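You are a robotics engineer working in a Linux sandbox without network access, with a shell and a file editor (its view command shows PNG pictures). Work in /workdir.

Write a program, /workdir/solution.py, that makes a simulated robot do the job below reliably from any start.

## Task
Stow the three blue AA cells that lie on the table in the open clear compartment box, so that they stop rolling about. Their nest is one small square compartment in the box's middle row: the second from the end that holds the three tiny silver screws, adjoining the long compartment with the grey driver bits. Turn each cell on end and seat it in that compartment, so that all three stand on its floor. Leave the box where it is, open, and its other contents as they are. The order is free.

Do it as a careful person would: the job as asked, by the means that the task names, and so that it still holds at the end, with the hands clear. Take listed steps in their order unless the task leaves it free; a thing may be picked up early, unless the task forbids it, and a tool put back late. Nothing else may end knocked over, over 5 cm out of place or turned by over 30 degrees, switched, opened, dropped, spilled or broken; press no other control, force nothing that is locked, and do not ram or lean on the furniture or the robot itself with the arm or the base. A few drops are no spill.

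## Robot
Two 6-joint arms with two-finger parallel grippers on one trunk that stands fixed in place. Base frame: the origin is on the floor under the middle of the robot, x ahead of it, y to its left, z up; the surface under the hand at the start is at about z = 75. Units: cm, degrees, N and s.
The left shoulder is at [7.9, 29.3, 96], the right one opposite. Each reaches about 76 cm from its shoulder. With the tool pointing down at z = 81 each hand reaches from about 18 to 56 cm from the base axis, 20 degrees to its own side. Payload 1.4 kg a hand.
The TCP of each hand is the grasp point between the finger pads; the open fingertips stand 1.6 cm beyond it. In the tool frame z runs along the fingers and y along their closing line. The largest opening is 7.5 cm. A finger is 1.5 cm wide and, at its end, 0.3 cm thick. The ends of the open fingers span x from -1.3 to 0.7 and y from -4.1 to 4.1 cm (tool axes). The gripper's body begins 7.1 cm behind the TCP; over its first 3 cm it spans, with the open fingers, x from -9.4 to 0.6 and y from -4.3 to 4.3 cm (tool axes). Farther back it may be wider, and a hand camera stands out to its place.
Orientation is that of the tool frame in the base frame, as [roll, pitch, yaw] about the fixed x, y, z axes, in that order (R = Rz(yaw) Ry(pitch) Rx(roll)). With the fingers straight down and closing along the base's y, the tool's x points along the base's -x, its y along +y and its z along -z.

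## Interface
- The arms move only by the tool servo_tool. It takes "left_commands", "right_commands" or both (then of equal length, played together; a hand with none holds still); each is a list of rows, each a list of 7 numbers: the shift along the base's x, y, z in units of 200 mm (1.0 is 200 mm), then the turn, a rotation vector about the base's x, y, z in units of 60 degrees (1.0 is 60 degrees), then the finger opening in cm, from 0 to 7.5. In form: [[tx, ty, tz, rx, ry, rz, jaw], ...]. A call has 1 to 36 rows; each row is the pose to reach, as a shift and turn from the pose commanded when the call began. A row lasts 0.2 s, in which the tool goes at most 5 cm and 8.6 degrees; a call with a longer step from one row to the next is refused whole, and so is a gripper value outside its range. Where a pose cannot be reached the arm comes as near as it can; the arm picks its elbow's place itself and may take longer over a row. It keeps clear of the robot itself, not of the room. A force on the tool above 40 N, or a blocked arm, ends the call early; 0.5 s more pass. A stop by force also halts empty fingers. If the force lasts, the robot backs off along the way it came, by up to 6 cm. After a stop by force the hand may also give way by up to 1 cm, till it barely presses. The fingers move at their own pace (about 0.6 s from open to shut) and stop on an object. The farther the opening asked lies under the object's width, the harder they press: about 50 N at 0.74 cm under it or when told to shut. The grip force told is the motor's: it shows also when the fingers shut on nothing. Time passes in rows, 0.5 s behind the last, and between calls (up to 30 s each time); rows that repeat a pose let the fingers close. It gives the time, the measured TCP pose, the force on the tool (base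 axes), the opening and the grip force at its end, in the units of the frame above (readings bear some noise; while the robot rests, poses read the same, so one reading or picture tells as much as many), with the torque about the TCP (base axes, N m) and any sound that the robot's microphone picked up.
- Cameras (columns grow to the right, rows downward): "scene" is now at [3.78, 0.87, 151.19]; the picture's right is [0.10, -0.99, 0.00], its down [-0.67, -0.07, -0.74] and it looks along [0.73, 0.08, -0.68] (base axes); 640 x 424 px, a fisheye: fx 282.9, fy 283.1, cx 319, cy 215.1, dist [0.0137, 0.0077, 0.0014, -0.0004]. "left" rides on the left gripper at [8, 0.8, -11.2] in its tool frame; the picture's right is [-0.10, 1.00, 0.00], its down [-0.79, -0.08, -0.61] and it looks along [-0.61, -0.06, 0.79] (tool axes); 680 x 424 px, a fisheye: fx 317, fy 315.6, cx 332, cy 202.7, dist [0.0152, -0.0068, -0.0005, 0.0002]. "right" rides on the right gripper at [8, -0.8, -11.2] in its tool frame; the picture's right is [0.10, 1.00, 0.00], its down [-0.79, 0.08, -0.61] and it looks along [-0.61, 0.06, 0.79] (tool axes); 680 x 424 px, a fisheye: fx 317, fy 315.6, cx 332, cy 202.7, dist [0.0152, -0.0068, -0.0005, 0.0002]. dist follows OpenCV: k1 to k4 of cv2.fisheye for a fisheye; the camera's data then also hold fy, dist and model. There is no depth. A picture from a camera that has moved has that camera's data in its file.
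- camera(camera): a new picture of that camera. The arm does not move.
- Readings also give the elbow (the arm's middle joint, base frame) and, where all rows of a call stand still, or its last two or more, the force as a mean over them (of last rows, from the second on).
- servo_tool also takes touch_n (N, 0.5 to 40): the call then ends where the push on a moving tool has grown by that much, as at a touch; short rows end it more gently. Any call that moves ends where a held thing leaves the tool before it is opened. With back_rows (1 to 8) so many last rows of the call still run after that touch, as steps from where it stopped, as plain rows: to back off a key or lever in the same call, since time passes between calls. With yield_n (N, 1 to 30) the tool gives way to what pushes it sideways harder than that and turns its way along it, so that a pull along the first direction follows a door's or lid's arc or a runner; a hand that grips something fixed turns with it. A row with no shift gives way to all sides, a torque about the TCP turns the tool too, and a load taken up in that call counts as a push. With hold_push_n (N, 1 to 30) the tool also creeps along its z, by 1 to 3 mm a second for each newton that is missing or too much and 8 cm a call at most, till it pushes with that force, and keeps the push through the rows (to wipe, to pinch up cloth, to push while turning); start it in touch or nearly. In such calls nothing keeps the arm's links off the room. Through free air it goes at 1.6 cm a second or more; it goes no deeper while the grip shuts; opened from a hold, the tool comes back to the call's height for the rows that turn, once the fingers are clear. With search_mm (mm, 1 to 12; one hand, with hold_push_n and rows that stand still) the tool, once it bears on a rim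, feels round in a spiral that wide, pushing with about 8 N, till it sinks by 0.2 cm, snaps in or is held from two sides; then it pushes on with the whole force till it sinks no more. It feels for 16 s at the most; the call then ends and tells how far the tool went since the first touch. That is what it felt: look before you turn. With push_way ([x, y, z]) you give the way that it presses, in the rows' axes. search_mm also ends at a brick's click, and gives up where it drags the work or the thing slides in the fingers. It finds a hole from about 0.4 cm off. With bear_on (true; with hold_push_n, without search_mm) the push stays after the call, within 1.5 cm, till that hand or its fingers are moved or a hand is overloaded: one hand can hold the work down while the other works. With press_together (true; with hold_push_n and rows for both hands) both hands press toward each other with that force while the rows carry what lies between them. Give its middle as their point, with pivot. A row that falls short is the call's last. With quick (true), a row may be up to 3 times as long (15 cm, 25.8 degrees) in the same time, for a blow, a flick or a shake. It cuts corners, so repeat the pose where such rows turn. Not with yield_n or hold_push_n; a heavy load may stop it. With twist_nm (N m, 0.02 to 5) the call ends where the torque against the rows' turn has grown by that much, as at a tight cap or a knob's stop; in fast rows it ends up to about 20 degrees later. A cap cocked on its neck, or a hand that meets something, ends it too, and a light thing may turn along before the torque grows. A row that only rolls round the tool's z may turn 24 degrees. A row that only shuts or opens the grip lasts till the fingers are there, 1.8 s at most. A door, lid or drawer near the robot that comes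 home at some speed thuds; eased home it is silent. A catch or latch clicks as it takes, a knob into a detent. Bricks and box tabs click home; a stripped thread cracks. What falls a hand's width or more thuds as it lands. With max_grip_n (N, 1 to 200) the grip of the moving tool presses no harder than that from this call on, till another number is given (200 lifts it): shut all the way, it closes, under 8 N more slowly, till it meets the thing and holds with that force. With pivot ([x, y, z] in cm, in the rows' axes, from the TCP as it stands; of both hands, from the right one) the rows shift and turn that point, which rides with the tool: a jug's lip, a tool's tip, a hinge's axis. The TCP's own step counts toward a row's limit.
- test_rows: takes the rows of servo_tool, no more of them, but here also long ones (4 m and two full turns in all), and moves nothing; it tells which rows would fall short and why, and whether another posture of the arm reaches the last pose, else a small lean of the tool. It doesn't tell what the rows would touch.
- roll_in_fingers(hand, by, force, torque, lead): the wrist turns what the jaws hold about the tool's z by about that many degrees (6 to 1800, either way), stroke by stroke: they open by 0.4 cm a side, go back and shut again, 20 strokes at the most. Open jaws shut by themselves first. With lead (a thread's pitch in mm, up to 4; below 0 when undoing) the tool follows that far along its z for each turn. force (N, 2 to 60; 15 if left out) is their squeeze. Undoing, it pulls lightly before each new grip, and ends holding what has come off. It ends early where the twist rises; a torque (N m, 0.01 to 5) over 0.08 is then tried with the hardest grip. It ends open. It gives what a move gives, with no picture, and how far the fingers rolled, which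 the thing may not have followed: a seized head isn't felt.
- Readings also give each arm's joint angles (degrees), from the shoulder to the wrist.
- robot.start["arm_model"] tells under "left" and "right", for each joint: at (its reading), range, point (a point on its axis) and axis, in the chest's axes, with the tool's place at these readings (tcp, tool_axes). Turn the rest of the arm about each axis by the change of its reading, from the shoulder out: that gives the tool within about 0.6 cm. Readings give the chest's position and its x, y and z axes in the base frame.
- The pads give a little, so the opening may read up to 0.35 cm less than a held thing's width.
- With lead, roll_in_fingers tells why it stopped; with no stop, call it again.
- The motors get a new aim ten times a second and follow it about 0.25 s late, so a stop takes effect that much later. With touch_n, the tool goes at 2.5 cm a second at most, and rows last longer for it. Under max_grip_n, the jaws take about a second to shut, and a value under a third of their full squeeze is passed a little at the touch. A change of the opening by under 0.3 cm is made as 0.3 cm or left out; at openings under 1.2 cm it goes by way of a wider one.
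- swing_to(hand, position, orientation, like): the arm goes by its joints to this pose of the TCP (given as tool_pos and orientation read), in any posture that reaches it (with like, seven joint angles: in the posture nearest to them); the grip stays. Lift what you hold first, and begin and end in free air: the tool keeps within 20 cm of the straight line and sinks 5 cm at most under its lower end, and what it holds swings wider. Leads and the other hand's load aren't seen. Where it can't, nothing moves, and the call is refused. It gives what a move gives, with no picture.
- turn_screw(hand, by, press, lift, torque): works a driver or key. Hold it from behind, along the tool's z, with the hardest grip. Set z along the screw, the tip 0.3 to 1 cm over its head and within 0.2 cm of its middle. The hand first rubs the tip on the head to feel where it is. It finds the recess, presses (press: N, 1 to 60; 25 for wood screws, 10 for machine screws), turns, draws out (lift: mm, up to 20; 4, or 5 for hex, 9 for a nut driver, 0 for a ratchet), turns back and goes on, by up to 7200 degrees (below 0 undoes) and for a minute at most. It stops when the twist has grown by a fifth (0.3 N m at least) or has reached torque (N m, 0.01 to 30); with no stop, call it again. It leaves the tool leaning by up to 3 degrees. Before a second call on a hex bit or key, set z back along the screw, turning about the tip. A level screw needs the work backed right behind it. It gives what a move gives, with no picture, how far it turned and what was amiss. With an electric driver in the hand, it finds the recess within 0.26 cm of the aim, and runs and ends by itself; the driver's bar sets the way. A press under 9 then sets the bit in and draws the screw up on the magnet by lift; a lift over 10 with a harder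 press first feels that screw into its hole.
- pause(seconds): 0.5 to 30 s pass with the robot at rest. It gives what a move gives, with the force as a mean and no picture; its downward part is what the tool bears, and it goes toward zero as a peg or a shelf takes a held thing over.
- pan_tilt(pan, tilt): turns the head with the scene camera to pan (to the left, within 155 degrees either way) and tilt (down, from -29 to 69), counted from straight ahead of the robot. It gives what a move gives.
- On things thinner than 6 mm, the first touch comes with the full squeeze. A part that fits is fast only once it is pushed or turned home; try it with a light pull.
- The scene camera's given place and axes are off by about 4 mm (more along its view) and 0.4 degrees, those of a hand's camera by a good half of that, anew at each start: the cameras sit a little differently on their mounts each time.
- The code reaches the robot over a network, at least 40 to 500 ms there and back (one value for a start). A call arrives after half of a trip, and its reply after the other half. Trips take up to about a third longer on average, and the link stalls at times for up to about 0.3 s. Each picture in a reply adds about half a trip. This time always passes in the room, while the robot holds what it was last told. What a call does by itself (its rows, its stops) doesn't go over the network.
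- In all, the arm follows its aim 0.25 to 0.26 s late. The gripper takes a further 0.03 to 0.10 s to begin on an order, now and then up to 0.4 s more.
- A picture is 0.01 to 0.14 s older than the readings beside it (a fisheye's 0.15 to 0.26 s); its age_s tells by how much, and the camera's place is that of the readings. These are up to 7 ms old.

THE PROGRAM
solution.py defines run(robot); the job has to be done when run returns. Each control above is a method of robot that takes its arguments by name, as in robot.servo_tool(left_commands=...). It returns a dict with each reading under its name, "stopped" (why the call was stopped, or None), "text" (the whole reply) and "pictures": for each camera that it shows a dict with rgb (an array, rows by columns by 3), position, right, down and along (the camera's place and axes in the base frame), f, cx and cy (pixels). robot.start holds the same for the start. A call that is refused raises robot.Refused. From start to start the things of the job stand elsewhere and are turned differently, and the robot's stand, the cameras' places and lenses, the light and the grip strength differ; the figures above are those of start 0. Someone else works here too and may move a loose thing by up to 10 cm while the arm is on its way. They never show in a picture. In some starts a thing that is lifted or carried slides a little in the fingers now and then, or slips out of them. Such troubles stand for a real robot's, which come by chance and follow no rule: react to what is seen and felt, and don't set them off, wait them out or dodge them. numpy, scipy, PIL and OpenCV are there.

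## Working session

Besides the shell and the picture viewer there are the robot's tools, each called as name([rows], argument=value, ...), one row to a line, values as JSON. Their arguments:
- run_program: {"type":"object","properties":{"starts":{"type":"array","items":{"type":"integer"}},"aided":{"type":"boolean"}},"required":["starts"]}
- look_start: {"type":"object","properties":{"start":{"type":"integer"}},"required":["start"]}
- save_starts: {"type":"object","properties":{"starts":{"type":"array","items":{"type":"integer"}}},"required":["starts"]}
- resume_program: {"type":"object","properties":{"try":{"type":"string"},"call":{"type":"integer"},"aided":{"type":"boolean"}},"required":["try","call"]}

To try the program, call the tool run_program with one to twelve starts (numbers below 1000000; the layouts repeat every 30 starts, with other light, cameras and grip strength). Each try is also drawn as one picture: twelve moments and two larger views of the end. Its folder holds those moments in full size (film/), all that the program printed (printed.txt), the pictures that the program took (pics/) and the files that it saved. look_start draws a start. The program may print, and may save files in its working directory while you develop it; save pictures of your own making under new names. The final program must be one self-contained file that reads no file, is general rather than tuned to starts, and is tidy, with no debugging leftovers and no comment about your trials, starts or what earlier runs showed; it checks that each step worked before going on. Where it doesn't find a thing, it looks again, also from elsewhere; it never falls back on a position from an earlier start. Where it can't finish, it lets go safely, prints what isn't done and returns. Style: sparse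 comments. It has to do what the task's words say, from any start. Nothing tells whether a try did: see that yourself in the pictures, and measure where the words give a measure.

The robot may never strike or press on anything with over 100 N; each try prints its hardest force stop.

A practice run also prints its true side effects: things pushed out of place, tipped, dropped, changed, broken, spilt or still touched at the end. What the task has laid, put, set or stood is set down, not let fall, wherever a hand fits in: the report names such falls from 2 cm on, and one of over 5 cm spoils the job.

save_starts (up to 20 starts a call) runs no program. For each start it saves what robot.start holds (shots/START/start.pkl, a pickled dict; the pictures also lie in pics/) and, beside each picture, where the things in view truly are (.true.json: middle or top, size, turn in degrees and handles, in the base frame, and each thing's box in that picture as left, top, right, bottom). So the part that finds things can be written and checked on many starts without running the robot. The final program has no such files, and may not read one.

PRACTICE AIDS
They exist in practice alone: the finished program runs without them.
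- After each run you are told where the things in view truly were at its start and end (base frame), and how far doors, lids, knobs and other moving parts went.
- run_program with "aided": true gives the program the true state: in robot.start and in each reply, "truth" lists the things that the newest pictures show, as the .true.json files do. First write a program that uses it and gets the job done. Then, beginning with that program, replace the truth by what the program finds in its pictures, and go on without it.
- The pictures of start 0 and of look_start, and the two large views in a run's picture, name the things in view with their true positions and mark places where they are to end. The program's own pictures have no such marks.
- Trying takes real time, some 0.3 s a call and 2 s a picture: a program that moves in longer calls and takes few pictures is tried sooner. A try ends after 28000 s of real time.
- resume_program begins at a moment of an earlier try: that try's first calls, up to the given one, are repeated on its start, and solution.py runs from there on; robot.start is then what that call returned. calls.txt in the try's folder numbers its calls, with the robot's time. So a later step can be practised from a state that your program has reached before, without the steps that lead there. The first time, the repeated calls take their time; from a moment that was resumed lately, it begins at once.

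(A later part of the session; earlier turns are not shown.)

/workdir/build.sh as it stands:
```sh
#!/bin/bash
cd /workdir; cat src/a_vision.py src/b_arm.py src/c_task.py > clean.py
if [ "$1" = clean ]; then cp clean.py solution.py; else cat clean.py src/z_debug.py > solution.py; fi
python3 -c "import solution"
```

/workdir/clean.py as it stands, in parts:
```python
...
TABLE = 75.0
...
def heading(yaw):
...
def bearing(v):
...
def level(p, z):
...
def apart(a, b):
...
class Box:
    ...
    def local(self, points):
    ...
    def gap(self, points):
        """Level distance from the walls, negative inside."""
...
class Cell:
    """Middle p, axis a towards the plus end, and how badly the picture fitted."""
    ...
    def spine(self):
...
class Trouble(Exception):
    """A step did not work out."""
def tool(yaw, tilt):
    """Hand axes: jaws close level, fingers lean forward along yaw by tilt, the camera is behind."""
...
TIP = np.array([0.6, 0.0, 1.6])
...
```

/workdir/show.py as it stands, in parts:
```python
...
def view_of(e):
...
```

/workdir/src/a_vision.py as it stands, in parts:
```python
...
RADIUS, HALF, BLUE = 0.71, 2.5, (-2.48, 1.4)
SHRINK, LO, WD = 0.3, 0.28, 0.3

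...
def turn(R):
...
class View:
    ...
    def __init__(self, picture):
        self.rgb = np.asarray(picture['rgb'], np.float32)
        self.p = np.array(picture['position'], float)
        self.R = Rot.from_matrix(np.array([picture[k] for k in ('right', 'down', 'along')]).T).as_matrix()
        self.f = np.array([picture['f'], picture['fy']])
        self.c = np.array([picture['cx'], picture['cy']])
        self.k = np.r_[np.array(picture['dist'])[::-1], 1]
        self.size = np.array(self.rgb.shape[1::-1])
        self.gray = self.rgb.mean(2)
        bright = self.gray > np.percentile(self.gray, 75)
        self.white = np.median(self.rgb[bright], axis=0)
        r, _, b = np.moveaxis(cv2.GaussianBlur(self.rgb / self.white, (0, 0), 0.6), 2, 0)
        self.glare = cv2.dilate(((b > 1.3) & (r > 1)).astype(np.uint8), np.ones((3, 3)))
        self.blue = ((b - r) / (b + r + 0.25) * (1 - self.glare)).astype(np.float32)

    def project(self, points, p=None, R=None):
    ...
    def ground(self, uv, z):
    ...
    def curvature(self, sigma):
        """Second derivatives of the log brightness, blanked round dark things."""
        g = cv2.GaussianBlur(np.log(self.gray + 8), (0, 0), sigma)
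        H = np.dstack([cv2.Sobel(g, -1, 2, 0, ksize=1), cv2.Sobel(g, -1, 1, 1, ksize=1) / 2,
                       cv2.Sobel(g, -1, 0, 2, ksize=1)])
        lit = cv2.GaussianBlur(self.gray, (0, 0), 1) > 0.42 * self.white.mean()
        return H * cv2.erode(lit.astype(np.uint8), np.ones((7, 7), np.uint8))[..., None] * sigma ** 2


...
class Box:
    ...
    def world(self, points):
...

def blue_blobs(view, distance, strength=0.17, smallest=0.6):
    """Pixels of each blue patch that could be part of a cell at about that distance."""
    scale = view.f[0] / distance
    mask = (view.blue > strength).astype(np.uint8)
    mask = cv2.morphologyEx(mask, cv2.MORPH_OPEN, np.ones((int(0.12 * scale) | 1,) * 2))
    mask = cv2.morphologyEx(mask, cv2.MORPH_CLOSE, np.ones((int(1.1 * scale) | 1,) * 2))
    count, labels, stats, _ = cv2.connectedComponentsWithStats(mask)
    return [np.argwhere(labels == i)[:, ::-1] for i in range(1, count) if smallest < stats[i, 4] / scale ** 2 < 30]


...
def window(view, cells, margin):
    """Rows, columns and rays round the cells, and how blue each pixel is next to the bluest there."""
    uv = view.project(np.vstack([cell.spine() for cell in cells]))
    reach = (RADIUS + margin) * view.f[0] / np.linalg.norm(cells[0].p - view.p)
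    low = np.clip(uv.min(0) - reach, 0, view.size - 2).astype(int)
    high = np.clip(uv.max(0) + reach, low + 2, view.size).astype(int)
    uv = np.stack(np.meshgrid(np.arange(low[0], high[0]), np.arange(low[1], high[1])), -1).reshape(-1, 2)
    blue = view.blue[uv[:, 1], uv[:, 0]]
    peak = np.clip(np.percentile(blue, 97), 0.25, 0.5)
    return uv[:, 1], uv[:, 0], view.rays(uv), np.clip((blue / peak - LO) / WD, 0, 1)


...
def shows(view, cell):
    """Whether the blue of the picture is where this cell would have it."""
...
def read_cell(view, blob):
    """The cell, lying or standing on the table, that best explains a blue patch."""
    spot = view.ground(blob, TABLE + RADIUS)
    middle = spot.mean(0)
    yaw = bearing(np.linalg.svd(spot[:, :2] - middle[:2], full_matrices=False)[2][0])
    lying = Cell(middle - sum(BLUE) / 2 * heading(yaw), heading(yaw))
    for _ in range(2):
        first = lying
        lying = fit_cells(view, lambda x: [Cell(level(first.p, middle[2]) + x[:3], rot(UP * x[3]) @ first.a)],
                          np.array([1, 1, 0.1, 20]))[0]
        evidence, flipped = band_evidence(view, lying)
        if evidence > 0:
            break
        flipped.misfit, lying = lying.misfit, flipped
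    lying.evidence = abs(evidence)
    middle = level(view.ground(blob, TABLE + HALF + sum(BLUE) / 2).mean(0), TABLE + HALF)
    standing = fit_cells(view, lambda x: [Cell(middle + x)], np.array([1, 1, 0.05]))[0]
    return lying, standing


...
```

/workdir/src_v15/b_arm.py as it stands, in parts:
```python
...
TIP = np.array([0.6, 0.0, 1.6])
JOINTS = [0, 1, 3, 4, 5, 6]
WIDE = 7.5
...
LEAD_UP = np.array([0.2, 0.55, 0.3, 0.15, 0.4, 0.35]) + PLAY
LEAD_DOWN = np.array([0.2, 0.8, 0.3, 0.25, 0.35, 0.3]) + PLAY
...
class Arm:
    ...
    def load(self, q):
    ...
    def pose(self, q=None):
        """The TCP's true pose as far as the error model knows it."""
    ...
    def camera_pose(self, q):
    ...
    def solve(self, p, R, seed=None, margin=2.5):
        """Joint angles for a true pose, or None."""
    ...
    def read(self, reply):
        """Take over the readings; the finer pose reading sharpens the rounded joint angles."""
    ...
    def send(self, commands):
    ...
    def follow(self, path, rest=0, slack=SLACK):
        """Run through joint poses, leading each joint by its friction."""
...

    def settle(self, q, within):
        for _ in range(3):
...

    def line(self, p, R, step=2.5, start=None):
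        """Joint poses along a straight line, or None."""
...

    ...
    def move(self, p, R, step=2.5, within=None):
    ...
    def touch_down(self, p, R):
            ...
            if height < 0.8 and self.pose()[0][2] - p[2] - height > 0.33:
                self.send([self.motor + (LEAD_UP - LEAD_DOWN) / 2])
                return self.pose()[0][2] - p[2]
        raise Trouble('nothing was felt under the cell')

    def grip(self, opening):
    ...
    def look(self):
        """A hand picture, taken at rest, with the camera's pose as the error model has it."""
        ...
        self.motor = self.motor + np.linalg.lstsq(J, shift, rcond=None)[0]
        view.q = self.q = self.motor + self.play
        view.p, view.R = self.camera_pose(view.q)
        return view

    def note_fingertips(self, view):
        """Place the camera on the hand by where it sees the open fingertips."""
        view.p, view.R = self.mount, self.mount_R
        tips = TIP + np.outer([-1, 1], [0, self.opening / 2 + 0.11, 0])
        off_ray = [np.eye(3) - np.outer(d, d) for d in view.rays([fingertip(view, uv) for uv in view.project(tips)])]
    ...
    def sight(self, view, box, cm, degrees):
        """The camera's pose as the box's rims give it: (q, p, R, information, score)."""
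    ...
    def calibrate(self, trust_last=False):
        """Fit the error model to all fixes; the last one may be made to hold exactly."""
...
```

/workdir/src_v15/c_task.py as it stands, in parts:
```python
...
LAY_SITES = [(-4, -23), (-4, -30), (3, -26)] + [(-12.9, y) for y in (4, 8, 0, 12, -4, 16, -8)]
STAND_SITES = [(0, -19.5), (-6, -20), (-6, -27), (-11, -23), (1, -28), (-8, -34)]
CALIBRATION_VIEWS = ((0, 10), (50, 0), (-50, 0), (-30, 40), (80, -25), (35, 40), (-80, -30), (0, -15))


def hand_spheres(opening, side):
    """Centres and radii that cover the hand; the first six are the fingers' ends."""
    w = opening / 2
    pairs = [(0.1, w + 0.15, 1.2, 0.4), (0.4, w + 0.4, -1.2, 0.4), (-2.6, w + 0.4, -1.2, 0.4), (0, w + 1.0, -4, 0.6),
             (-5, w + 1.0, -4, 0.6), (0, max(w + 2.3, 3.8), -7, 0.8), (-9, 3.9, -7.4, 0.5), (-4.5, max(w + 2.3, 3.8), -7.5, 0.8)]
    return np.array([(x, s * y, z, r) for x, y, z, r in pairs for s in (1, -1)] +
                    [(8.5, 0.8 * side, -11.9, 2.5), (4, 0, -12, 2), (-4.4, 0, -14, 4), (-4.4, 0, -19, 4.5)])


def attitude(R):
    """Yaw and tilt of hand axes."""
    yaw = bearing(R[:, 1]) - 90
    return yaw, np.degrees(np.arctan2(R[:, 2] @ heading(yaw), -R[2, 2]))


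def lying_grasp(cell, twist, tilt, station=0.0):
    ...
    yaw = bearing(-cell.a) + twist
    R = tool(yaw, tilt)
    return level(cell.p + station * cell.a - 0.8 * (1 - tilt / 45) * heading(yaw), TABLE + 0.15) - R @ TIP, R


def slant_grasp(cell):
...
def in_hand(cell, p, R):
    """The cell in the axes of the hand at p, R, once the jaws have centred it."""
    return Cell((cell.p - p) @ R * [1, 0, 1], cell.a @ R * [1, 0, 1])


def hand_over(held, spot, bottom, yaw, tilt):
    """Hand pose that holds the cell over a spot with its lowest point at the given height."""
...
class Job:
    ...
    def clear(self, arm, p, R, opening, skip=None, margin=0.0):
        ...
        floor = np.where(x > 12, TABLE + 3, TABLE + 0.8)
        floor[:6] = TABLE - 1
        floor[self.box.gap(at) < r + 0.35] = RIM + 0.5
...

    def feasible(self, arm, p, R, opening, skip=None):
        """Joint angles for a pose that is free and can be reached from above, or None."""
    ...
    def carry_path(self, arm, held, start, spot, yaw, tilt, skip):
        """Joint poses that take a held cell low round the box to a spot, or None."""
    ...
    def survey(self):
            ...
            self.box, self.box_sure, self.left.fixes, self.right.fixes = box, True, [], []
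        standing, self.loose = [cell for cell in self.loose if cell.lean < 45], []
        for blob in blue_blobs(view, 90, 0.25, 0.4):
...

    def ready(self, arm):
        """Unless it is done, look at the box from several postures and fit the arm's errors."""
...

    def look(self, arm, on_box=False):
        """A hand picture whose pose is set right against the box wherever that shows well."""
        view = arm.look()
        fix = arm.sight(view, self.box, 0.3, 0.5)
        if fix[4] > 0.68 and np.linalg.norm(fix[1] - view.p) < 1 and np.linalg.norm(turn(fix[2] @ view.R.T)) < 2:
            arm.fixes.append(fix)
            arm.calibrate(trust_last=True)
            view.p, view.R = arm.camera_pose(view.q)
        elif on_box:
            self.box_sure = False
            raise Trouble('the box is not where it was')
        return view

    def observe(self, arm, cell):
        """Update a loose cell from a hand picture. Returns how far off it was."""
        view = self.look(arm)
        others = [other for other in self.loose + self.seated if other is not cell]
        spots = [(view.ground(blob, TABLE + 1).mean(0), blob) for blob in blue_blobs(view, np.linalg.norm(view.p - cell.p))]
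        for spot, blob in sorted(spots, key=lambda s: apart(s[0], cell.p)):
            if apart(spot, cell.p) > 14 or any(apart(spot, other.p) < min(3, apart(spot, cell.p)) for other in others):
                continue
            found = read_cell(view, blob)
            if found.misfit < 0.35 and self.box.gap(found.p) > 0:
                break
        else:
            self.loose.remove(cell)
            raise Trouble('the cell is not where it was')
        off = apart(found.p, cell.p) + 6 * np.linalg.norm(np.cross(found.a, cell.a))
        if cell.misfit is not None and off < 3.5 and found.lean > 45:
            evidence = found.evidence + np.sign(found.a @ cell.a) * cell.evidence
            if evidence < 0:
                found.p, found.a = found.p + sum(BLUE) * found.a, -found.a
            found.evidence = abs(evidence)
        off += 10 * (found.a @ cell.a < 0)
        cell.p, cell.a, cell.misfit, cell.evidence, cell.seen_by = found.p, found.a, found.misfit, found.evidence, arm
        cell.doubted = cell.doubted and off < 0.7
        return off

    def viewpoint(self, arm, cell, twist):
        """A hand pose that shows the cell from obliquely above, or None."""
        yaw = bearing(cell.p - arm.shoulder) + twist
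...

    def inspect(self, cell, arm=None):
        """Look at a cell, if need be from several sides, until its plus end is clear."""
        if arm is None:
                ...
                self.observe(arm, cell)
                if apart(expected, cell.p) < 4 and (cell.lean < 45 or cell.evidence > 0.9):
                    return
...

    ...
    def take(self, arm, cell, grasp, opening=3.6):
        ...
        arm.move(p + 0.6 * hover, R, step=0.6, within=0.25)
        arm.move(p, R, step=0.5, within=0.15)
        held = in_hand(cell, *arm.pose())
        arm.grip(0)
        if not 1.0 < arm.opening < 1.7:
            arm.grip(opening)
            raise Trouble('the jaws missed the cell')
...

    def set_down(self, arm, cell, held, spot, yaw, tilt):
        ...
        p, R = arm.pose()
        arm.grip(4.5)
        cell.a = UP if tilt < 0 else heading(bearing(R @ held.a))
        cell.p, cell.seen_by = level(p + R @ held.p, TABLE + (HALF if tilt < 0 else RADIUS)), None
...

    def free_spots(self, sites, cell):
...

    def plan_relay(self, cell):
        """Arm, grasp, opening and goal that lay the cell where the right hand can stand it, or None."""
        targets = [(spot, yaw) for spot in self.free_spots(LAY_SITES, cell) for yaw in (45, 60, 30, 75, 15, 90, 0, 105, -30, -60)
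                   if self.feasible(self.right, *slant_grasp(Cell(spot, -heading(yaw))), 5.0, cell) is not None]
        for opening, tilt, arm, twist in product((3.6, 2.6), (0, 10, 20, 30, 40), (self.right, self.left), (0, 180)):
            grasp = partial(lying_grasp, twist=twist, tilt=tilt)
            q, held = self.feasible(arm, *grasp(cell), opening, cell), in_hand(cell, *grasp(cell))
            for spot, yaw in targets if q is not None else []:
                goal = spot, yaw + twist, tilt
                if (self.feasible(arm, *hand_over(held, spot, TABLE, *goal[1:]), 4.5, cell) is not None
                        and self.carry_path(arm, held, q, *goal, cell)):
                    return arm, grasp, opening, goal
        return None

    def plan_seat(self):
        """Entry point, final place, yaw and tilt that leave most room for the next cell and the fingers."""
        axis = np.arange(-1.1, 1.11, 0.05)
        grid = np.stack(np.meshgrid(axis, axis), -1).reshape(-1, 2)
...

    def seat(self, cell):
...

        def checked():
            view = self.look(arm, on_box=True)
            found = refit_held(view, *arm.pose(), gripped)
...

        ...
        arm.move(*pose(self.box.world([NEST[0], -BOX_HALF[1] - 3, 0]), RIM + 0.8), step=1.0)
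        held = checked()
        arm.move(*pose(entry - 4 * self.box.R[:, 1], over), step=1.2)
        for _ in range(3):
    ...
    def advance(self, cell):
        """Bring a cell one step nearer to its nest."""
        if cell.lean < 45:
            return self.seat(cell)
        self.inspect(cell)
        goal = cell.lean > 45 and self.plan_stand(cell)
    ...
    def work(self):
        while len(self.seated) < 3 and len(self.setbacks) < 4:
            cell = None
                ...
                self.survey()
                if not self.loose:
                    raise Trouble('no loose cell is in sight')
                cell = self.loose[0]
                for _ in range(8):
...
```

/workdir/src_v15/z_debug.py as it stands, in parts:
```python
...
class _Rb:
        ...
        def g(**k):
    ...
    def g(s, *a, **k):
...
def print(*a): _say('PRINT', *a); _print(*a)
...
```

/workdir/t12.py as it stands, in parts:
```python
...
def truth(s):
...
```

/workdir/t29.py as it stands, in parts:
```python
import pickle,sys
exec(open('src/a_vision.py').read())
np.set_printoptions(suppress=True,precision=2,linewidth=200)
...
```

```bash
cd /workdir && python3 - <<'E'
s=open('src/a_vision.py').read()
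s=s.replace('''def blue_blobs(view, distance, strength=0.17, smallest=0.6):''','''def blue_blobs(view, distance, strength=0.2, smallest=0.5):''')
s=s.replace('''    mask = (view.blue > strength).astype(np.uint8)
''','''    peak = cv2.dilate(cv2.GaussianBlur(view.blue, (0, 0), 0.07 * scale), np.ones((int(5 * scale) | 1,) * 2))
    mask = ((view.blue > 0.45 * np.minimum(peak, 0.5)) & (peak > strength)).astype(np.uint8)
''')
s=s.replace("SHRINK, LO, WD = 0.3, 0.28, 0.3","SHRINK, LO, WD = 0.6, 0.3, 0.3")
open('src/a_vision.py','w').write(s)
E
sed -i 's/^    for LO,WD,SHRINK in.*//' t29.py; python3 t29.py | tail -25; python3 show.py 010_start6 42 86 88
```

```text
none 010_start6 42
none 010_start6 86
none 010_start6 86
011_start6 42 [ 1.    0.1   0.22  0.29  0.16 -0.01  0.    0.   -0.07 -0.01]
012_start6 42 [ 1.    0.1   0.21  0.35  0.23 -0.01  0.    0.   -0.06 -0.01]
012_start6 112 [ 1.    0.09  0.2   0.06  0.04 -0.01  0.    0.   -0.06 -0.01]
015_start0 29 [ 0.    0.11  0.2   0.04  0.23 -0.01 -0.34  0.89 -0.02 -0.  ]
015_start0 49 [ 1.    0.14  0.24 -0.04  0.16 -0.01  0.    0.   -0.08 -0.01]
015_start0 51 [ 1.    0.17  0.42 -0.    0.19 -0.01  0.    0.   -0.07 -0.01]
015_start0 133 [ 1.    0.17  0.26  0.1   0.28 -0.01  0.    0.   -0.08 -0.01]
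015_start0 139 [ 1.    0.19  0.34 -0.01  0.17 -0.01  0.    0.   -0.07 -0.01]
015_start0 168 [ 1.    0.16  0.39  0.02  0.16 -0.01  0.    0.   -0.06 -0.01]
015_start2 77 [ 1.    0.12  0.21 -0.03  0.16 -0.01  0.    0.   -0.07 -0.01]
015_start2 113 [ 0.    0.08  0.21 -0.2  -0.05 -0.07  0.46  0.98 -0.08 -0.03]
015_start2 151 [ 1.    0.13  0.22  0.02  0.16 -0.01  0.    0.   -0.07 -0.01]
015_start2 230 [ 1.    0.08  0.19 -0.04  0.31 -0.02  0.    0.    0.   -0.02]
015_start6 41 [ 1.    0.09  0.22 -0.02  0.2  -0.01  0.    0.   -0.06 -0.01]
015_start6 110 [ 1.    0.1   0.22  0.04  0.22 -0.01  0.    0.   -0.07 -0.01]
015_start6 187 [ 1.    0.23  0.25  0.02  0.32 -0.01  0.    0.   -0.06 -0.01]
015_start8 58 [ 1.    0.11  0.23  0.06  0.22 -0.01  0.    0.   -0.06 -0.01]
015_start8 138 [ 1.    0.15  0.23  0.03  0.19 -0.01  0.    0.   -0.07 -0.01]
015_start8 234 [ 1.    0.06  0.19 -0.27  0.73 -0.01  0.    0.   -0.05 -0.01]
0 61 mis 0.067 0.11 gap min 0.09 dz -0.026 xy 0.207
1 17 mis 0.117 0.23 gap min 0.02 dz -0.012 xy 0.199
```

View /tmp/v.png

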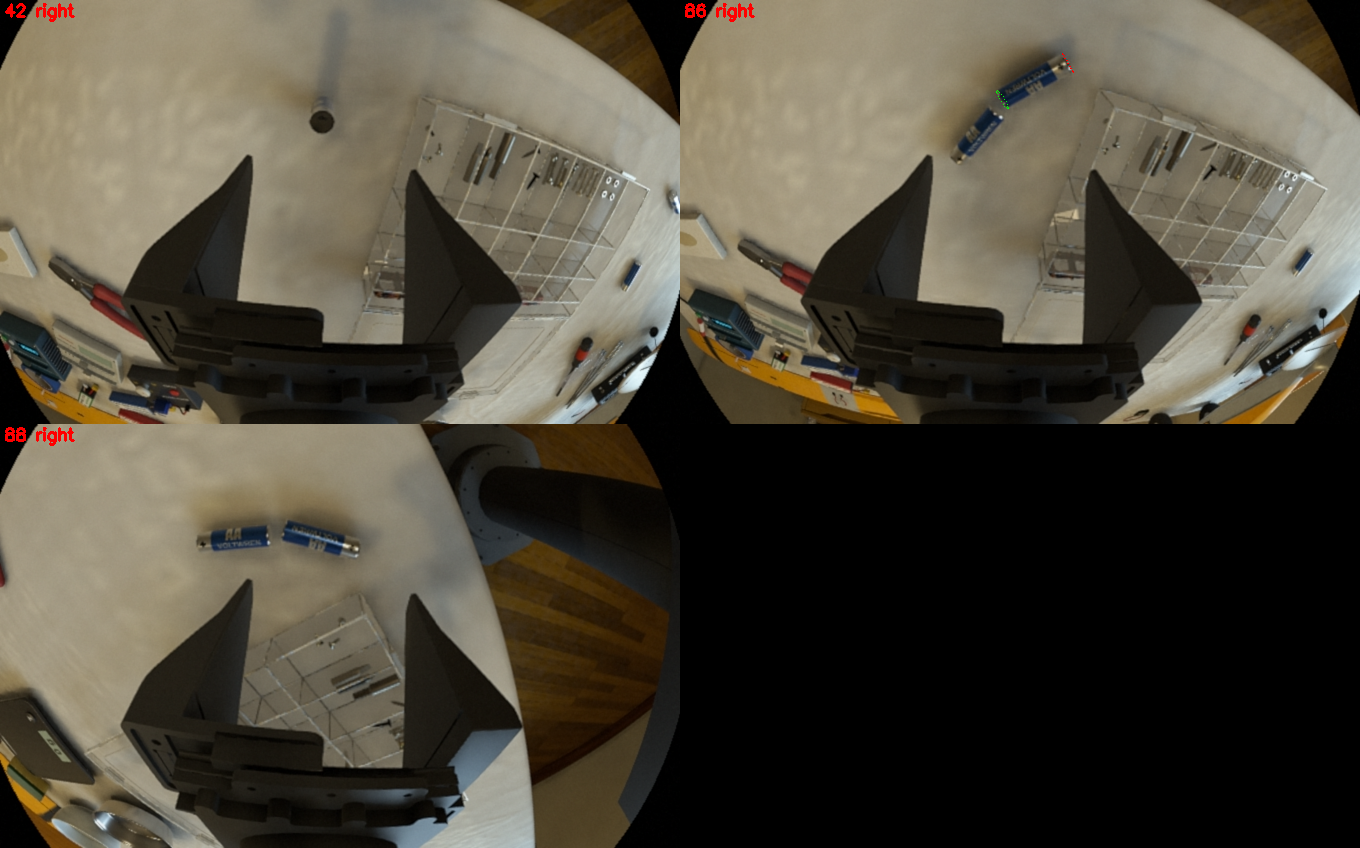

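```bash
cd /workdir && python3 - <<'E'
s=open('src/a_vision.py').read()
s=s.replace("SHRINK, LO, WD = 0.6, 0.3, 0.3","SHRINK = 0.6")
s=s.replace("np.clip((blue / peak - LO) / WD, 0, 1)","np.clip(blue / peak / 0.3 - 1, 0, 1)")
s=s.replace('''    """The cell, lying or standing on the table, that best explains a blue patch."""''','''    """The lying and the standing cell on the table that best explain a blue patch."""''')
s=s.replace('''        self.gray = self.rgb.mean(2)
''','''        self.gray = self.rgb.mean(2)
        self.hidden = np.zeros(self.gray.shape, np.uint8)
''')
s=s.replace('''blanked round dark things."""''','''blanked round dark things and the hand."""''')
s=s.replace('''        lit = cv2.GaussianBlur(self.gray, (0, 0), 1) > 0.42 * self.white.mean()
''','''        lit = (cv2.GaussianBlur(self.gray, (0, 0), 1) > 0.42 * self.white.mean()) > self.hidden
''')
open('src/a_vision.py','w').write(s)

s=open('src/b_arm.py').read()
s=s.replace('''        view.q = self.q = self.motor + self.play
        view.p, view.R = self.camera_pose(view.q)
        return view
''','''        view.q = self.q = self.motor + self.play
        for side in (1, -1):
            finger = (FINGER + [0, self.opening / 2, 0]) * [1, side, 1]
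            outline = view.project(finger, self.mount + self.mount_shift, self.mount_R)
            cv2.fillConvexPoly(view.hidden, cv2.convexHull(outline.astype(np.int32)), 1)
        view.p, view.R = self.camera_pose(view.q)
        return view
''')
s=s.replace('''JOINTS = [0''','''FINGER = np.array([(0.6, 0, 1.6), (0.6, 0.3, 1.6), (0.6, 0.8, -1.2), (0.6, 1.8, -4), (0.6, 3, -6.5), (0.6, 0, -6.5),
                   (-1.3, 0, 1.0), (-3, 0, -1.2), (-8, 0, -6.5)])
JOINTS = [0''')
open('src/b_arm.py','w').write(s)
E
./build.sh; cat > t30.py <<'E'
from show import *
import glob
run=sys.argv[1];D=pickle.load(open(glob.glob(f'runs/{run}*/log.pkl')[0],'rb'));ims=[]
for e in D['log']:
    if e['n'] in map(int,sys.argv[2:]):
        o=[c for c in D['calls'] if c[0]<e['n'] and c[1]==e['cam']][-1][-1];v=view_of(e);im=v.rgb.astype(np.uint8).copy();p,R=e['tool']
        for side in(1,-1):
            f=(FINGER+[0,o/2,0])*[1,side,1];cv2.polylines(im,[cv2.convexHull(v.project(f@R.T+p).astype(np.int32))],True,(255,0,0))
        ims.append(im)
cv2.imwrite('/tmp/v.png',np.vstack([np.hstack(ims[:2]),np.hstack(ims[2:])])[...,::-1])
E
python3 t30.py 015_start8 234 240 174 166
```

```text
(no output)
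```

View /tmp/v.png

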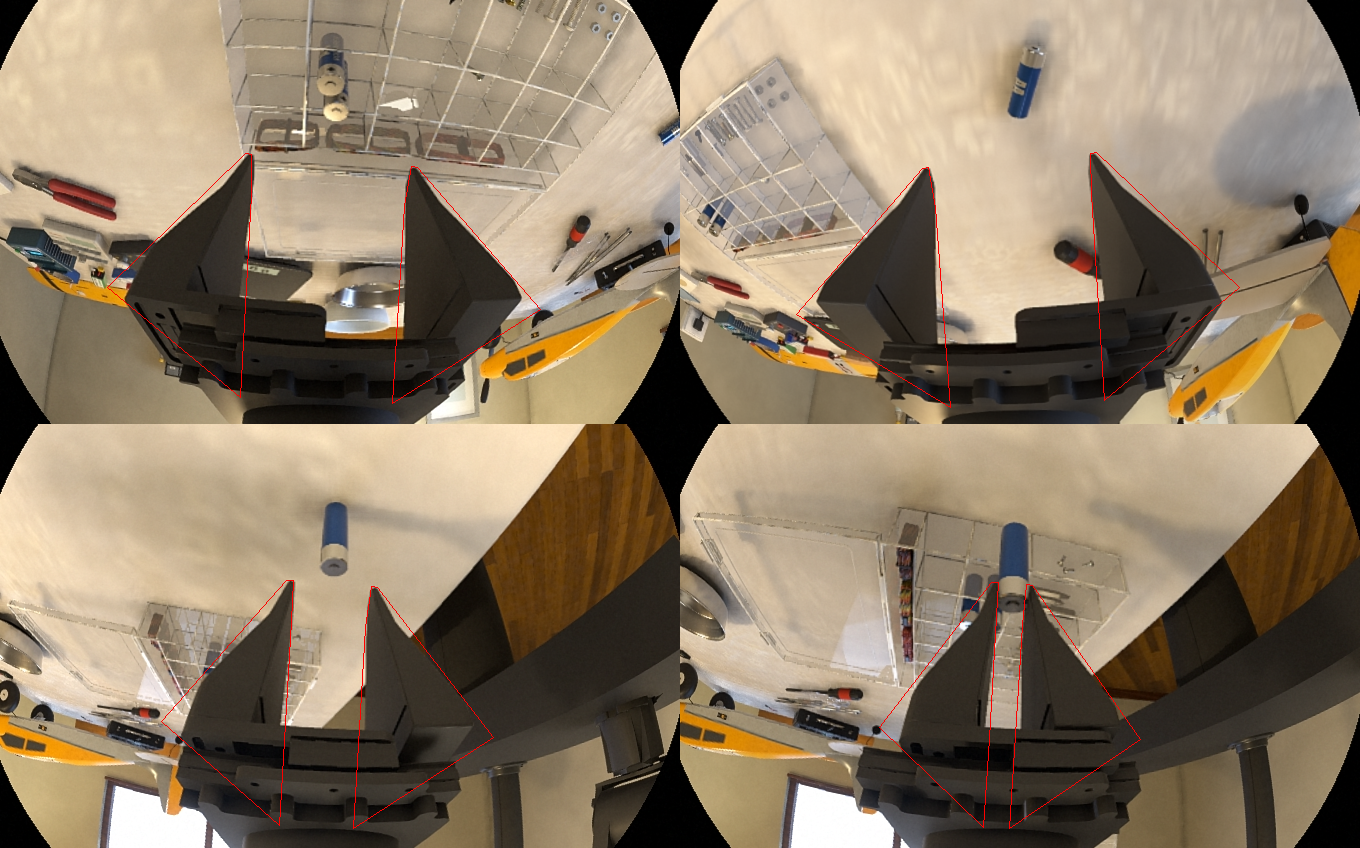

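```bash
cd /workdir && python3 - <<'E'
s=open('src/c_task.py').read()
a=s.index('def hand_spheres');b=s.index('def attitude')
s=s[:a]+'''def hand_spheres(opening, side):
    """Centres and radii that cover the hand; the first ten are the fingers' ends."""
    w = opening / 2
    fingers = [(0.2, 0.15, 1.2, 0.4), (0.3, 0.25, 0, 0.4), (-1.2, 0.25, 0, 0.4), (0.4, 0.4, -1.2, 0.4), (-2.6, 0.4, -1.2, 0.4),
               (0.2, 0.7, -2.6, 0.5), (-3.8, 0.7, -2.6, 0.5), (0, 1, -4, 0.6), (-2.5, 1, -4, 0.6), (-5, 1, -4, 0.6)]
    pairs = [(x, w + y, z, r) for x, y, z, r in fingers]
    pairs += [(0, max(w + 2.3, 3.8), -7, 0.8), (-4.5, max(w + 2.3, 3.8), -7.5, 0.8), (-9, 3.9, -7.4, 0.5)]
    return np.array([(x, s * y, z, r) for x, y, z, r in pairs for s in (1, -1)] +
                    [(8.5, 0.8 * side, -11.9, 2.5), (4, 0, -12, 2), (-4.4, 0, -14, 4), (-4.4, 0, -19, 4.5)])


'''+s[b:]
s=s.replace("floor[:6] = TABLE - 1","floor[:10] = TABLE - 1")
a=s.index('    def plan_relay');b=s.index('    def plan_seat')
s=s[:a]+'''    def plan_relay(self, cell):
        """Arm, grasp, opening and goal that lay the cell where the right hand can stand it, or else nearer to that."""
        places = [(spot, yaw) for spot in self.free_spots(LAY_SITES, cell) for yaw in sorted(range(-135, 225, 15), key=lambda y: abs(y - 45))]
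        good = [(spot, yaw) for spot, yaw in places
                if self.feasible(self.right, *slant_grasp(Cell(spot, -heading(yaw))), 5.0, cell) is not None]
        for targets in (good, [(spot, yaw) for spot, yaw in places if apart(spot, cell.p) > 3 and yaw % 45 == 0]):
            for (opening, twist, skew, tilt, station), arm in product(GRASPS, (self.right, self.left)):
                grasp = partial(lying_grasp, twist=twist + skew, tilt=tilt, station=station)
                q, held = self.feasible(arm, *grasp(cell), opening, cell), in_hand(cell, *grasp(cell))
                for spot, yaw in targets if q is not None else []:
                    goal = spot, yaw + twist, tilt
                    if (self.feasible(arm, *hand_over(held, spot, TABLE, *goal[1:]), max(opening, 4.5), cell) is not None
                            and self.carry_path(arm, held, q, *goal, cell)):
                        return arm, grasp, opening, goal
        return None

'''+s[b:]
s=s.replace('''CALIBRATION_VIEWS =''','''# Ways to pinch a lying cell, the plainest first: opening, twist, skew, tilt, station.
GRASPS = sorted([*product((3.6, 2.8), (0, 180), (0, 14, -14), (0, 10, 20, 30, 42), (0, 1.2, -1.2)),
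                 *product([6.8], (90, -90), [0], (0, 15, 30, 42), [0])],
                key=lambda g: 2 * abs(g[0] - 3.6) + abs(g[2]) / 4 + g[3] / 10 + 2 * abs(g[4]))
CALIBRATION_VIEWS =''')
s=s.replace('''    R = tool(yaw, tilt)
    return level(cell.p + station * cell.a - 0.8 * (1 - tilt / 45) * heading(yaw), TABLE + 0.15) - R @ TIP, R
''','''    R, back = tool(yaw, tilt), 0.35 + tilt / 80 if abs(twist) == 90 else 0.8 * (1 - tilt / 45)
    return level(cell.p + station * cell.a - back * heading(yaw), TABLE + 0.15) - R @ TIP, R
''')
s=s.replace('''    return Cell((cell.p - p) @ R * [1, 0, 1], cell.a @ R * [1, 0, 1])
''','''    a = cell.a @ R
    return Cell((cell.p - p) @ R * [1, 0, 1], a * ([0, 1, 0] if abs(a[1]) > 0.8 else [1, 0, 1]))
''')
open('src/c_task.py','w').write(s)
E
./build.sh; cat > t31.py <<'E'
# Monte Carlo of displaced cells
import pickle,time,sys
exec(open('clean.py').read())
from t12 import truth
np.set_printoptions(suppress=True,linewidth=200,precision=1)
class Rb: pass
rng=np.random.default_rng(int(sys.argv[1]));N=int(sys.argv[2]);fail=0
for i in range(N):
    s=rng.integers(30);rb=Rb();rb.start=pickle.load(open(f'shots/{s}/start.pkl','rb'));B,T=truth(s);job=Job(rb);job.box=Box(*B,0);t=T[rng.integers(3)]
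    while True:
        c=Cell(t['centre']+rng.uniform(3,10)*heading(rng.uniform(0,360)),heading(rng.uniform(0,360)))
        if job.box.gap(c.spine()).min()>1.2 and job.box.local(c.p)[0]>-14: break
    job.loose=[c];job.ready=lambda a:0;out=[];t=time.time();d='%d %s loc %s yaw %.0f'%(s,c.p[:2],job.box.local(c.p)[:2],bearing(-c.a))
    def insp(c,a=None):
        arm=a or (job.right if apart(c.p, job.right.shoulder) < 52 or job.box.local(c.p)[1] < 0 else job.left)
        if not any(job.viewpoint(arm,c,tw) for tw in(0,45,-45)): raise Trouble('no view')
        c.seen_by=job.right
    job.inspect=insp
    job.take=lambda arm,c,g,h:(out.append('%s %s o%.1f'%(arm.name[0],list(getattr(g,'keywords',{}).values()),h)),in_hand(c,*g(c)))[1]
    def sd(arm,c,held,spot,yaw,tilt,*a):
        p,R=hand_over(held,spot,TABLE,yaw,tilt);c.p,c.a=p+R@held.p,R@held.a;out.append('>%s%.0f'%(job.box.local(spot)[:2].round().astype(int),yaw))
    job.set_down=sd
    try:
        for k in range(6):
            if c.lean<45: break
            job.advance(c)
        else: raise Trouble('loop')
    except Trouble as e: out.append('FAIL '+str(e));fail+=1
    o=' '.join(out)
    if 'FAIL' in o or len(out)>4 or 'o6.8' in o or 'o2.8' in o or time.time()-t>8: print(d,'%.0fs'%(time.time()-t),o,flush=True)
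print('fail',fail,'of',N)
E
export OMP_NUM_THREADS=1 OPENBLAS_NUM_THREADS=1; (timeout 500 python3 t31.py 1 100 > /tmp/a.txt & timeout 500 python3 t31.py 2 100 > /tmp/b.txt; wait); cat /tmp/a.txt /tmp/b.txt | cut -c1-170
```

```text
29 [ 43.9 -15.4] loc [ -2.9 -15.4] yaw 171 0s r [-90, 30, 0] o6.8 >[ -4 -23]-45 r [] o3.6 >[  0 -20]-90
fail 0 of 100
29 [58.3 25.6] loc [11.5 25.6] yaw 91 1s l [-90, 15, 0] o6.8 >[-13   4]-15 r [] o3.6 >[  0 -20]-90
29 [39.5 15.3] loc [-7.3 15.3] yaw 5 1s l [-90, 30, 0] o6.8 >[-13   4]-30 r [] o3.6 >[  0 -20]-90
fail 0 of 100
```

```bash
cd /workdir && python3 - <<'E'
s=open('src/c_task.py').read()
a=s.index('        standing, self.loose = [cell for');b=s.index('    def ready')
s=s[:a]+'''        patches = []
        for blob in blue_blobs(view, 90, 0.15, 0.4):
            patch = view.ground(blob, TABLE + RADIUS) + self.box.p - box.p
            near = [other for other in patches if apart(other.mean(0), patch.mean(0)) < 3.5]
            patches = [other for other in patches if not any(other is one for one in near)] + [np.vstack([patch] + near)]
        # A standing cell shows little blue from above, so its place is kept for a closer look.
        self.loose = [Cell(cell.p, misfit=None) for cell in self.loose if cell.lean < 45]
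        for patch in patches:
            spot = patch.mean(0)
            if self.on_table(spot) and all(apart(spot, cell.p) > 2.5 for cell in self.loose):
                self.loose.append(Cell(spot, heading(bearing(np.linalg.svd(patch - spot)[2][0])), misfit=None))
        self.loose.sort(key=lambda cell: (sum(apart(cell.p, spot) < 4 for spot in self.setbacks), cell.lean > 45,
                                          apart(cell.p, self.box.world([-12, -20, 0]))))

    def on_table(self, spot):
        x, y, _ = self.box.local(spot)
        return self.box.gap(spot) > 0 and spot[0] > 18 and abs(y) < 50 and x < (9 if abs(y) < 13.5 else 26)

    def search(self):
        """Go round the box with the hand cameras until a cell shows."""
        for x, y in SEARCH_SITES:
            self.loose = [Cell(self.box.world([x, y, TABLE + RADIUS]), heading(0), misfit=None)]
            with suppress(Trouble):
                return self.inspect(self.loose[0])
        self.loose = []
        raise Trouble('no further cell was found on the table')

'''+s[b:]
s=s.replace('''CALIBRATION_VIEWS =''','''SEARCH_SITES = [(-3, -22), (-14, -8), (-14, 8), (-3, 22), (-8, -36), (9, -28), (-8, 36), (9, 28)]
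CALIBRATION_VIEWS =''')
a=s.index('    def look(self, arm, on_box');b=s.index('    def viewpoint')
s=s[:a]+'''    def look(self, arm, on_box=False):
        """A hand picture whose pose is set right against the box wherever that shows well."""
        view = arm.look()
        fix = arm.sight(view, self.box, 0.3, 0.5)
        if fix[4] > (0.6 if on_box else 0.68) and np.linalg.norm(fix[1] - view.p) < 1.2 and np.linalg.norm(turn(fix[2] @ view.R.T)) < 2:
            arm.fixes.append(fix)
            arm.calibrate(trust_last=True)
            view.p, view.R = arm.camera_pose(view.q)
        elif on_box:
            self.box_sure = False
            raise Trouble('the box is not where it was')
        return view

    def observe(self, arm, cell):
        """Update a loose cell from a hand picture. Returns how far off it was."""
        view = self.look(arm)
        others = [other for other in self.loose + self.seated if other is not cell]
        spots = [(view.ground(blob, TABLE + 1).mean(0), blob) for blob in blue_blobs(view, np.linalg.norm(view.p - cell.p))]
        for spot, blob in sorted(spots, key=lambda s: apart(s[0], cell.p)):
            if apart(spot, cell.p) > 14 or any(apart(spot, other.p) < min(3, apart(spot, cell.p)) for other in others):
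                continue
            fits = read_cell(view, blob)
            agree = [(fit.lean < 45) == (cell.lean < 45) and apart(fit.p, cell.p) < 1.4 for fit in fits]
            costs = [fit.misfit - 0.1 * same for fit, same in zip(fits, agree)]
            found = fits[np.argmin(costs)]
            if found.misfit < 0.35 and self.on_table(found.p):
                break
        else:
            self.loose.remove(cell)
            raise Trouble('the cell is not where it was')
        off = apart(found.p, cell.p) + 6 * np.linalg.norm(np.cross(found.a, cell.a))
        if found.lean < 45:
            found.evidence = float(agree[1])
        elif cell.misfit is not None and off < 3.5:
            evidence = found.evidence + np.sign(found.a @ cell.a) * cell.evidence
            if evidence < 0:
                found.p, found.a = found.p + sum(BLUE) * found.a, -found.a
            found.evidence = abs(evidence)
        elif costs[1] - costs[0] < 0.08:
            found.evidence = 0.0
        off += 10 * (found.a @ cell.a < 0)
        cell.p, cell.a, cell.misfit, cell.evidence, cell.seen_by = found.p, found.a, found.misfit, found.evidence, arm
        cell.doubted = cell.doubted and off < 0.7
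        return off

'''+s[b:]
s=s.replace('''                if apart(expected, cell.p) < 4 and (cell.lean < 45 or cell.evidence > 0.9):''','''                if apart(expected, cell.p) < 4 and cell.evidence > 0.9:''')
s=s.replace('''until its plus end is clear."""''','''until it is clear how it lies or stands."""''')
s=s.replace('''        arm.move(p, R, step=0.5, within=0.15)
        held = in_hand(cell, *arm.pose())
        arm.grip(0)
        if not 1.0 < arm.opening < 1.7:
''','''        arm.move(p, R, step=0.5)
        arm.settle(arm.solve(p, R, arm.q, margin=0), 0.15, 0.65)
        held = in_hand(cell, *arm.pose())
        arm.grip(0)
        if abs(arm.opening + 0.1 - 2 * (HALF if abs(held.a[1]) > 0.8 else RADIUS)) > 0.35:
''')
s=s.replace('''        arm.grip(4.5)
''','''        arm.grip(max(4.5, arm.opening + 1.9))
''')
s=s.replace('''        held = checked()
        arm.move(*pose(entry - 4''','''        held = checked(False)
        arm.move(*pose(entry - 4''')
s=s.replace('''        def checked():
            view = self.look(arm, on_box=True)''','''        def checked(on_box):
            view = self.look(arm, on_box)''')
s=s.replace("held = checked()","held = checked(True)")
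s=s.replace('''        if cell.lean < 45:
            return self.seat(cell)
        self.inspect(cell)''','''        if cell.lean < 45 and cell.misfit is not None:
            return self.seat(cell)
        self.inspect(cell)''')
s=s.replace('''                if not self.loose:
                    raise Trouble('no loose cell is in sight')
''','''                if not self.loose:
                    self.search()
''')
s=s.replace("len(self.setbacks) < 4","len(self.setbacks) < 6")
open('src/c_task.py','w').write(s)
s=open('src/b_arm.py').read()
a=s.index('    def settle');b=s.index('    def line')
s=s[:a]+'''    def settle(self, q, within, at_most=0.5):
        for _ in range(3):
            if np.linalg.norm(self.pose()[0] - self.pose(q)[0]) < within:
                return
            self.follow([q])
        miss = np.linalg.norm(self.pose()[0] - self.pose(q)[0])
        if miss > within + 0.1:
            self.relax()
        if miss > at_most:
            raise Trouble(f'something is in the way of the {self.name} hand')

    def relax(self):
        self.send([self.motor + (LEAD_UP - LEAD_DOWN) / 2])

'''+s[b:]
s=s.replace('''                self.send([self.motor + (LEAD_UP - LEAD_DOWN) / 2])
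                return''','''                self.relax()
                return''')
open('src/b_arm.py','w').write(s)
E
./build.sh; python3 t16.py | cut -c1-200
```

```text
0 1s r t43 >[  0 -20]-90 seat 0/20 | l t10 >[-13  16]45 r t43 >[  0 -20]-90 seat 0/20 | l t0 >[-13  12]75 r t43 >[  0 -20]-90 seat 90/20 |
1 1s r t0 >[ -4 -23]45 r t43 >[  0 -20]-90 seat 0/20 | l t0 >[-13  16]45 r t43 >[  0 -20]-90 seat 0/20 | l t0 >[-13   4]240 r t43 >[  0 -20]-90 seat 90/20 |
2 2s r t10 >[ -4 -23]45 r t43 >[  0 -20]-90 seat 0/20 | l t0 >[-13  12]75 r t43 >[  0 -20]-90 seat 0/20 | l t10 >[-13   4]15 r t43 >[  0 -20]-90 seat 90/20 |
3 1s r t43 >[  0 -20]-90 seat 0/20 | r t0 >[ -4 -23]45 r t43 >[  0 -20]-90 seat 0/20 | l t30 >[-13  16]240 r t43 >[  0 -20]-90 seat 90/20 |
4 1s r t0 >[ -4 -23]240 r t43 >[  0 -20]-90 seat 0/20 | r t10 >[ -4 -23]45 r t43 >[  0 -20]-90 seat 0/20 | l t20 >[-13   4]-30 r t43 >[  0 -20]-90 seat 90/20 |
5 1s r t43 >[  0 -20]-90 seat 0/20 | l t42 >[-13  16]240 r t43 >[  0 -20]-90 seat 0/20 | l t0 >[-13   4]225 r t43 >[  0 -20]-90 seat 90/20 |
6 1s r t43 >[  0 -20]-90 seat 0/20 | r t43 >[  0 -20]-90 seat 0/20 | l t10 >[-13   4]225 r t43 >[  0 -20]-90 seat 90/20 |
7 2s r t0 >[ -4 -23]255 r t43 >[  0 -20]-90 seat 0/20 | l t0 >[-13  12]75 r t43 >[  0 -20]-90 seat 0/20 | l t0 >[-13   4]225 r t43 >[  0 -20]-90 seat 90/20 |
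8 2s r t0 >[ -4 -23]255 r t43 >[  0 -20]-90 seat 0/20 | l t10 >[-13  16]240 r t43 >[ -6 -27]90 seat 0/20 | l t0 >[-13  16]60 r t43 >[ -6 -27]90 seat 90/20 |
9 2s r t20 >[ -4 -23]255 r t43 >[  0 -20]-90 seat 0/20 | l t0 >[-13  12]75 r t43 >[  0 -20]-90 seat 0/20 | l t0 >[-13  12]75 r t43 >[  0 -20]-90 seat 90/20 |
10 2s r t0 >[ -4 -23]60 r t43 >[  0 -20]-90 seat 0/20 | l t0 >[-13   4]240 r t43 >[ -6 -27]90 seat 0/20 | l t0 >[-13  12]75 r t43 >[  0 -20]-90 seat 90/20 |
11 2s r t0 >[ -4 -23]45 r t43 >[  0 -20]-90 seat 0/20 | l t10n >[-13   4]15 r t43 >[  0 -20]-90 seat 0/20 | l t20 >[-13   4]45 r t43 >[  0 -20]-90 seat 90/20 |
12 2s r t30 >[ -4 -23]270 r t43 >[  0 -20]-90 seat 0/20 | l t0 >[-13   4]225 r t43 >[  0 -20]-90 seat 0/20 | l t20 >[-13   4]210 r t43 >[  0 -20]-90 seat 90/20 |
13 2s r t0 >[ -4 -23]255 r t43 >[  0 -20]-90 seat 0/20 | l t0 >[-13  12]75 r t43 >[  0 -20]-90 seat 0/20 | l t0 >[-13  12]75 r t43 >[  0 -20]-90 seat 90/20 |
14 1s r t0 >[ -4 -23]240 r t43 >[  0 -20]-90 seat 0/20 | r t43 >[  0 -20]-90 seat 0/20 | l t0 >[-13  16]45 r t43 >[  0 -20]-90 seat 90/20 |
15 1s r t0 >[ -4 -23]45 r t43 >[  0 -20]-90 seat 0/20 | r t0 >[ -4 -23]45 r t43 >[  0 -20]-90 seat 0/20 | l t10 >[-13   4]225 r t43 >[  0 -20]-90 seat 90/20 |
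16 1s r t43 >[  0 -20]-90 seat 0/20 | l t0 >[-13  16]45 r t43 >[  0 -20]-90 seat 0/20 | l t0 >[-13  16]45 r t43 >[  0 -20]-90 seat 90/20 |
17 2s r t0 >[ -4 -23]60 r t43 >[  0 -20]-90 seat 0/20 | l t0 >[-13   8]240 r t43 >[ -6 -27]90 seat 0/20 | l t30 >[-13  16]240 r t43 >[ -6 -27]90 seat 90/20 |
18 1s r t0n >[ -4 -23]240 r t43 >[  0 -20]-90 seat 0/20 | l t0 >[-13  12]75 r t43 >[  0 -20]-90 seat 0/20 | l t0 >[-13  12]75 r t43 >[  0 -20]-90 seat 90/20 |
19 1s r t0 >[ -4 -23]45 r t43 >[  0 -20]-90 seat 0/20 | l t0 >[-13  12]75 r t43 >[  0 -20]-90 seat 0/20 | l t0 >[-13  12]75 r t43 >[  0 -20]-90 seat 90/20 |
20 1s r t0 >[ -4 -23]240 r t43 >[  0 -20]-90 seat 0/20 | l t0 >[-13   4]240 r t43 >[  0 -20]-90 seat 0/20 | l t0 >[-13   4]240 r t43 >[  0 -20]-90 seat 90/20 |
21 1s r t0 >[ -4 -23]45 r t43 >[  0 -20]-90 seat 0/20 | l t0 >[-13   4]240 r t43 >[  0 -20]-90 seat 0/20 | l t0 >[-13  16]45 r t43 >[  0 -20]-90 seat 90/20 |
22 2s r t0 >[ -4 -23]255 r t43 >[  0 -20]-90 seat 0/20 | l t0 >[-13  16]60 r t43 >[ -6 -27]90 seat 0/20 | l t0 >[-13   8]240 r t43 >[ -6 -27]90 seat 90/20 |
23 2s r t0 >[ -4 -23]255 r t43 >[  0 -20]-90 seat 0/20 | l t0 >[-13  16]60 r t43 >[ -6 -27]90 seat 0/20 | l t0 >[-13   8]240 r t43 >[ -6 -27]90 seat 90/20 |
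24 2s r t0 >[ -4 -23]45 r t43 >[  0 -20]-90 seat 0/20 | l t0 >[-13  16]60 r t43 >[ -6 -27]90 seat 0/20 | l t0 >[-13  12]240 r t43 >[ -6 -27]90 seat 90/20 |
25 2s r t0 >[ -4 -23]45 r t43 >[  0 -20]-90 seat 0/20 | l t0 >[-13   4]225 r t43 >[  0 -20]-90 seat 0/20 | l t30 >[-13  16]225 r t43 >[  0 -20]-90 seat 90/20 |
26 1s r t43 >[  0 -20]-90 seat 0/20 | l t0 >[-13   4]225 r t43 >[  0 -20]-90 seat 0/20 | l t0 >[-13  12]75 r t43 >[  0 -20]-90 seat 90/20 |
27 1s r t43 >[  0 -20]-90 seat 0/20 | l t30n >[-13   4]15 r t43 >[  0 -20]-90 seat 0/20 | l t0 >[-13   4]225 r t43 >[  0 -20]-90 seat 90/20 |
28 2s r t0 >[ -4 -23]45 r t43 >[  0 -20]-90 seat 0/20 | l t0 >[-13  12]75 r t43 >[  0 -20]-90 seat 0/20 | l t20 >[-13   4]210 r t43 >[  0 -20]-90 seat 90/20 |
29 1s r t43 >[  0 -20]-90 seat 0/20 | r t43 >[  0 -20]-90 seat 0/20 | l t10 >[-13   4]225 r t43 >[  0 -20]-90 seat 90/20 |
```

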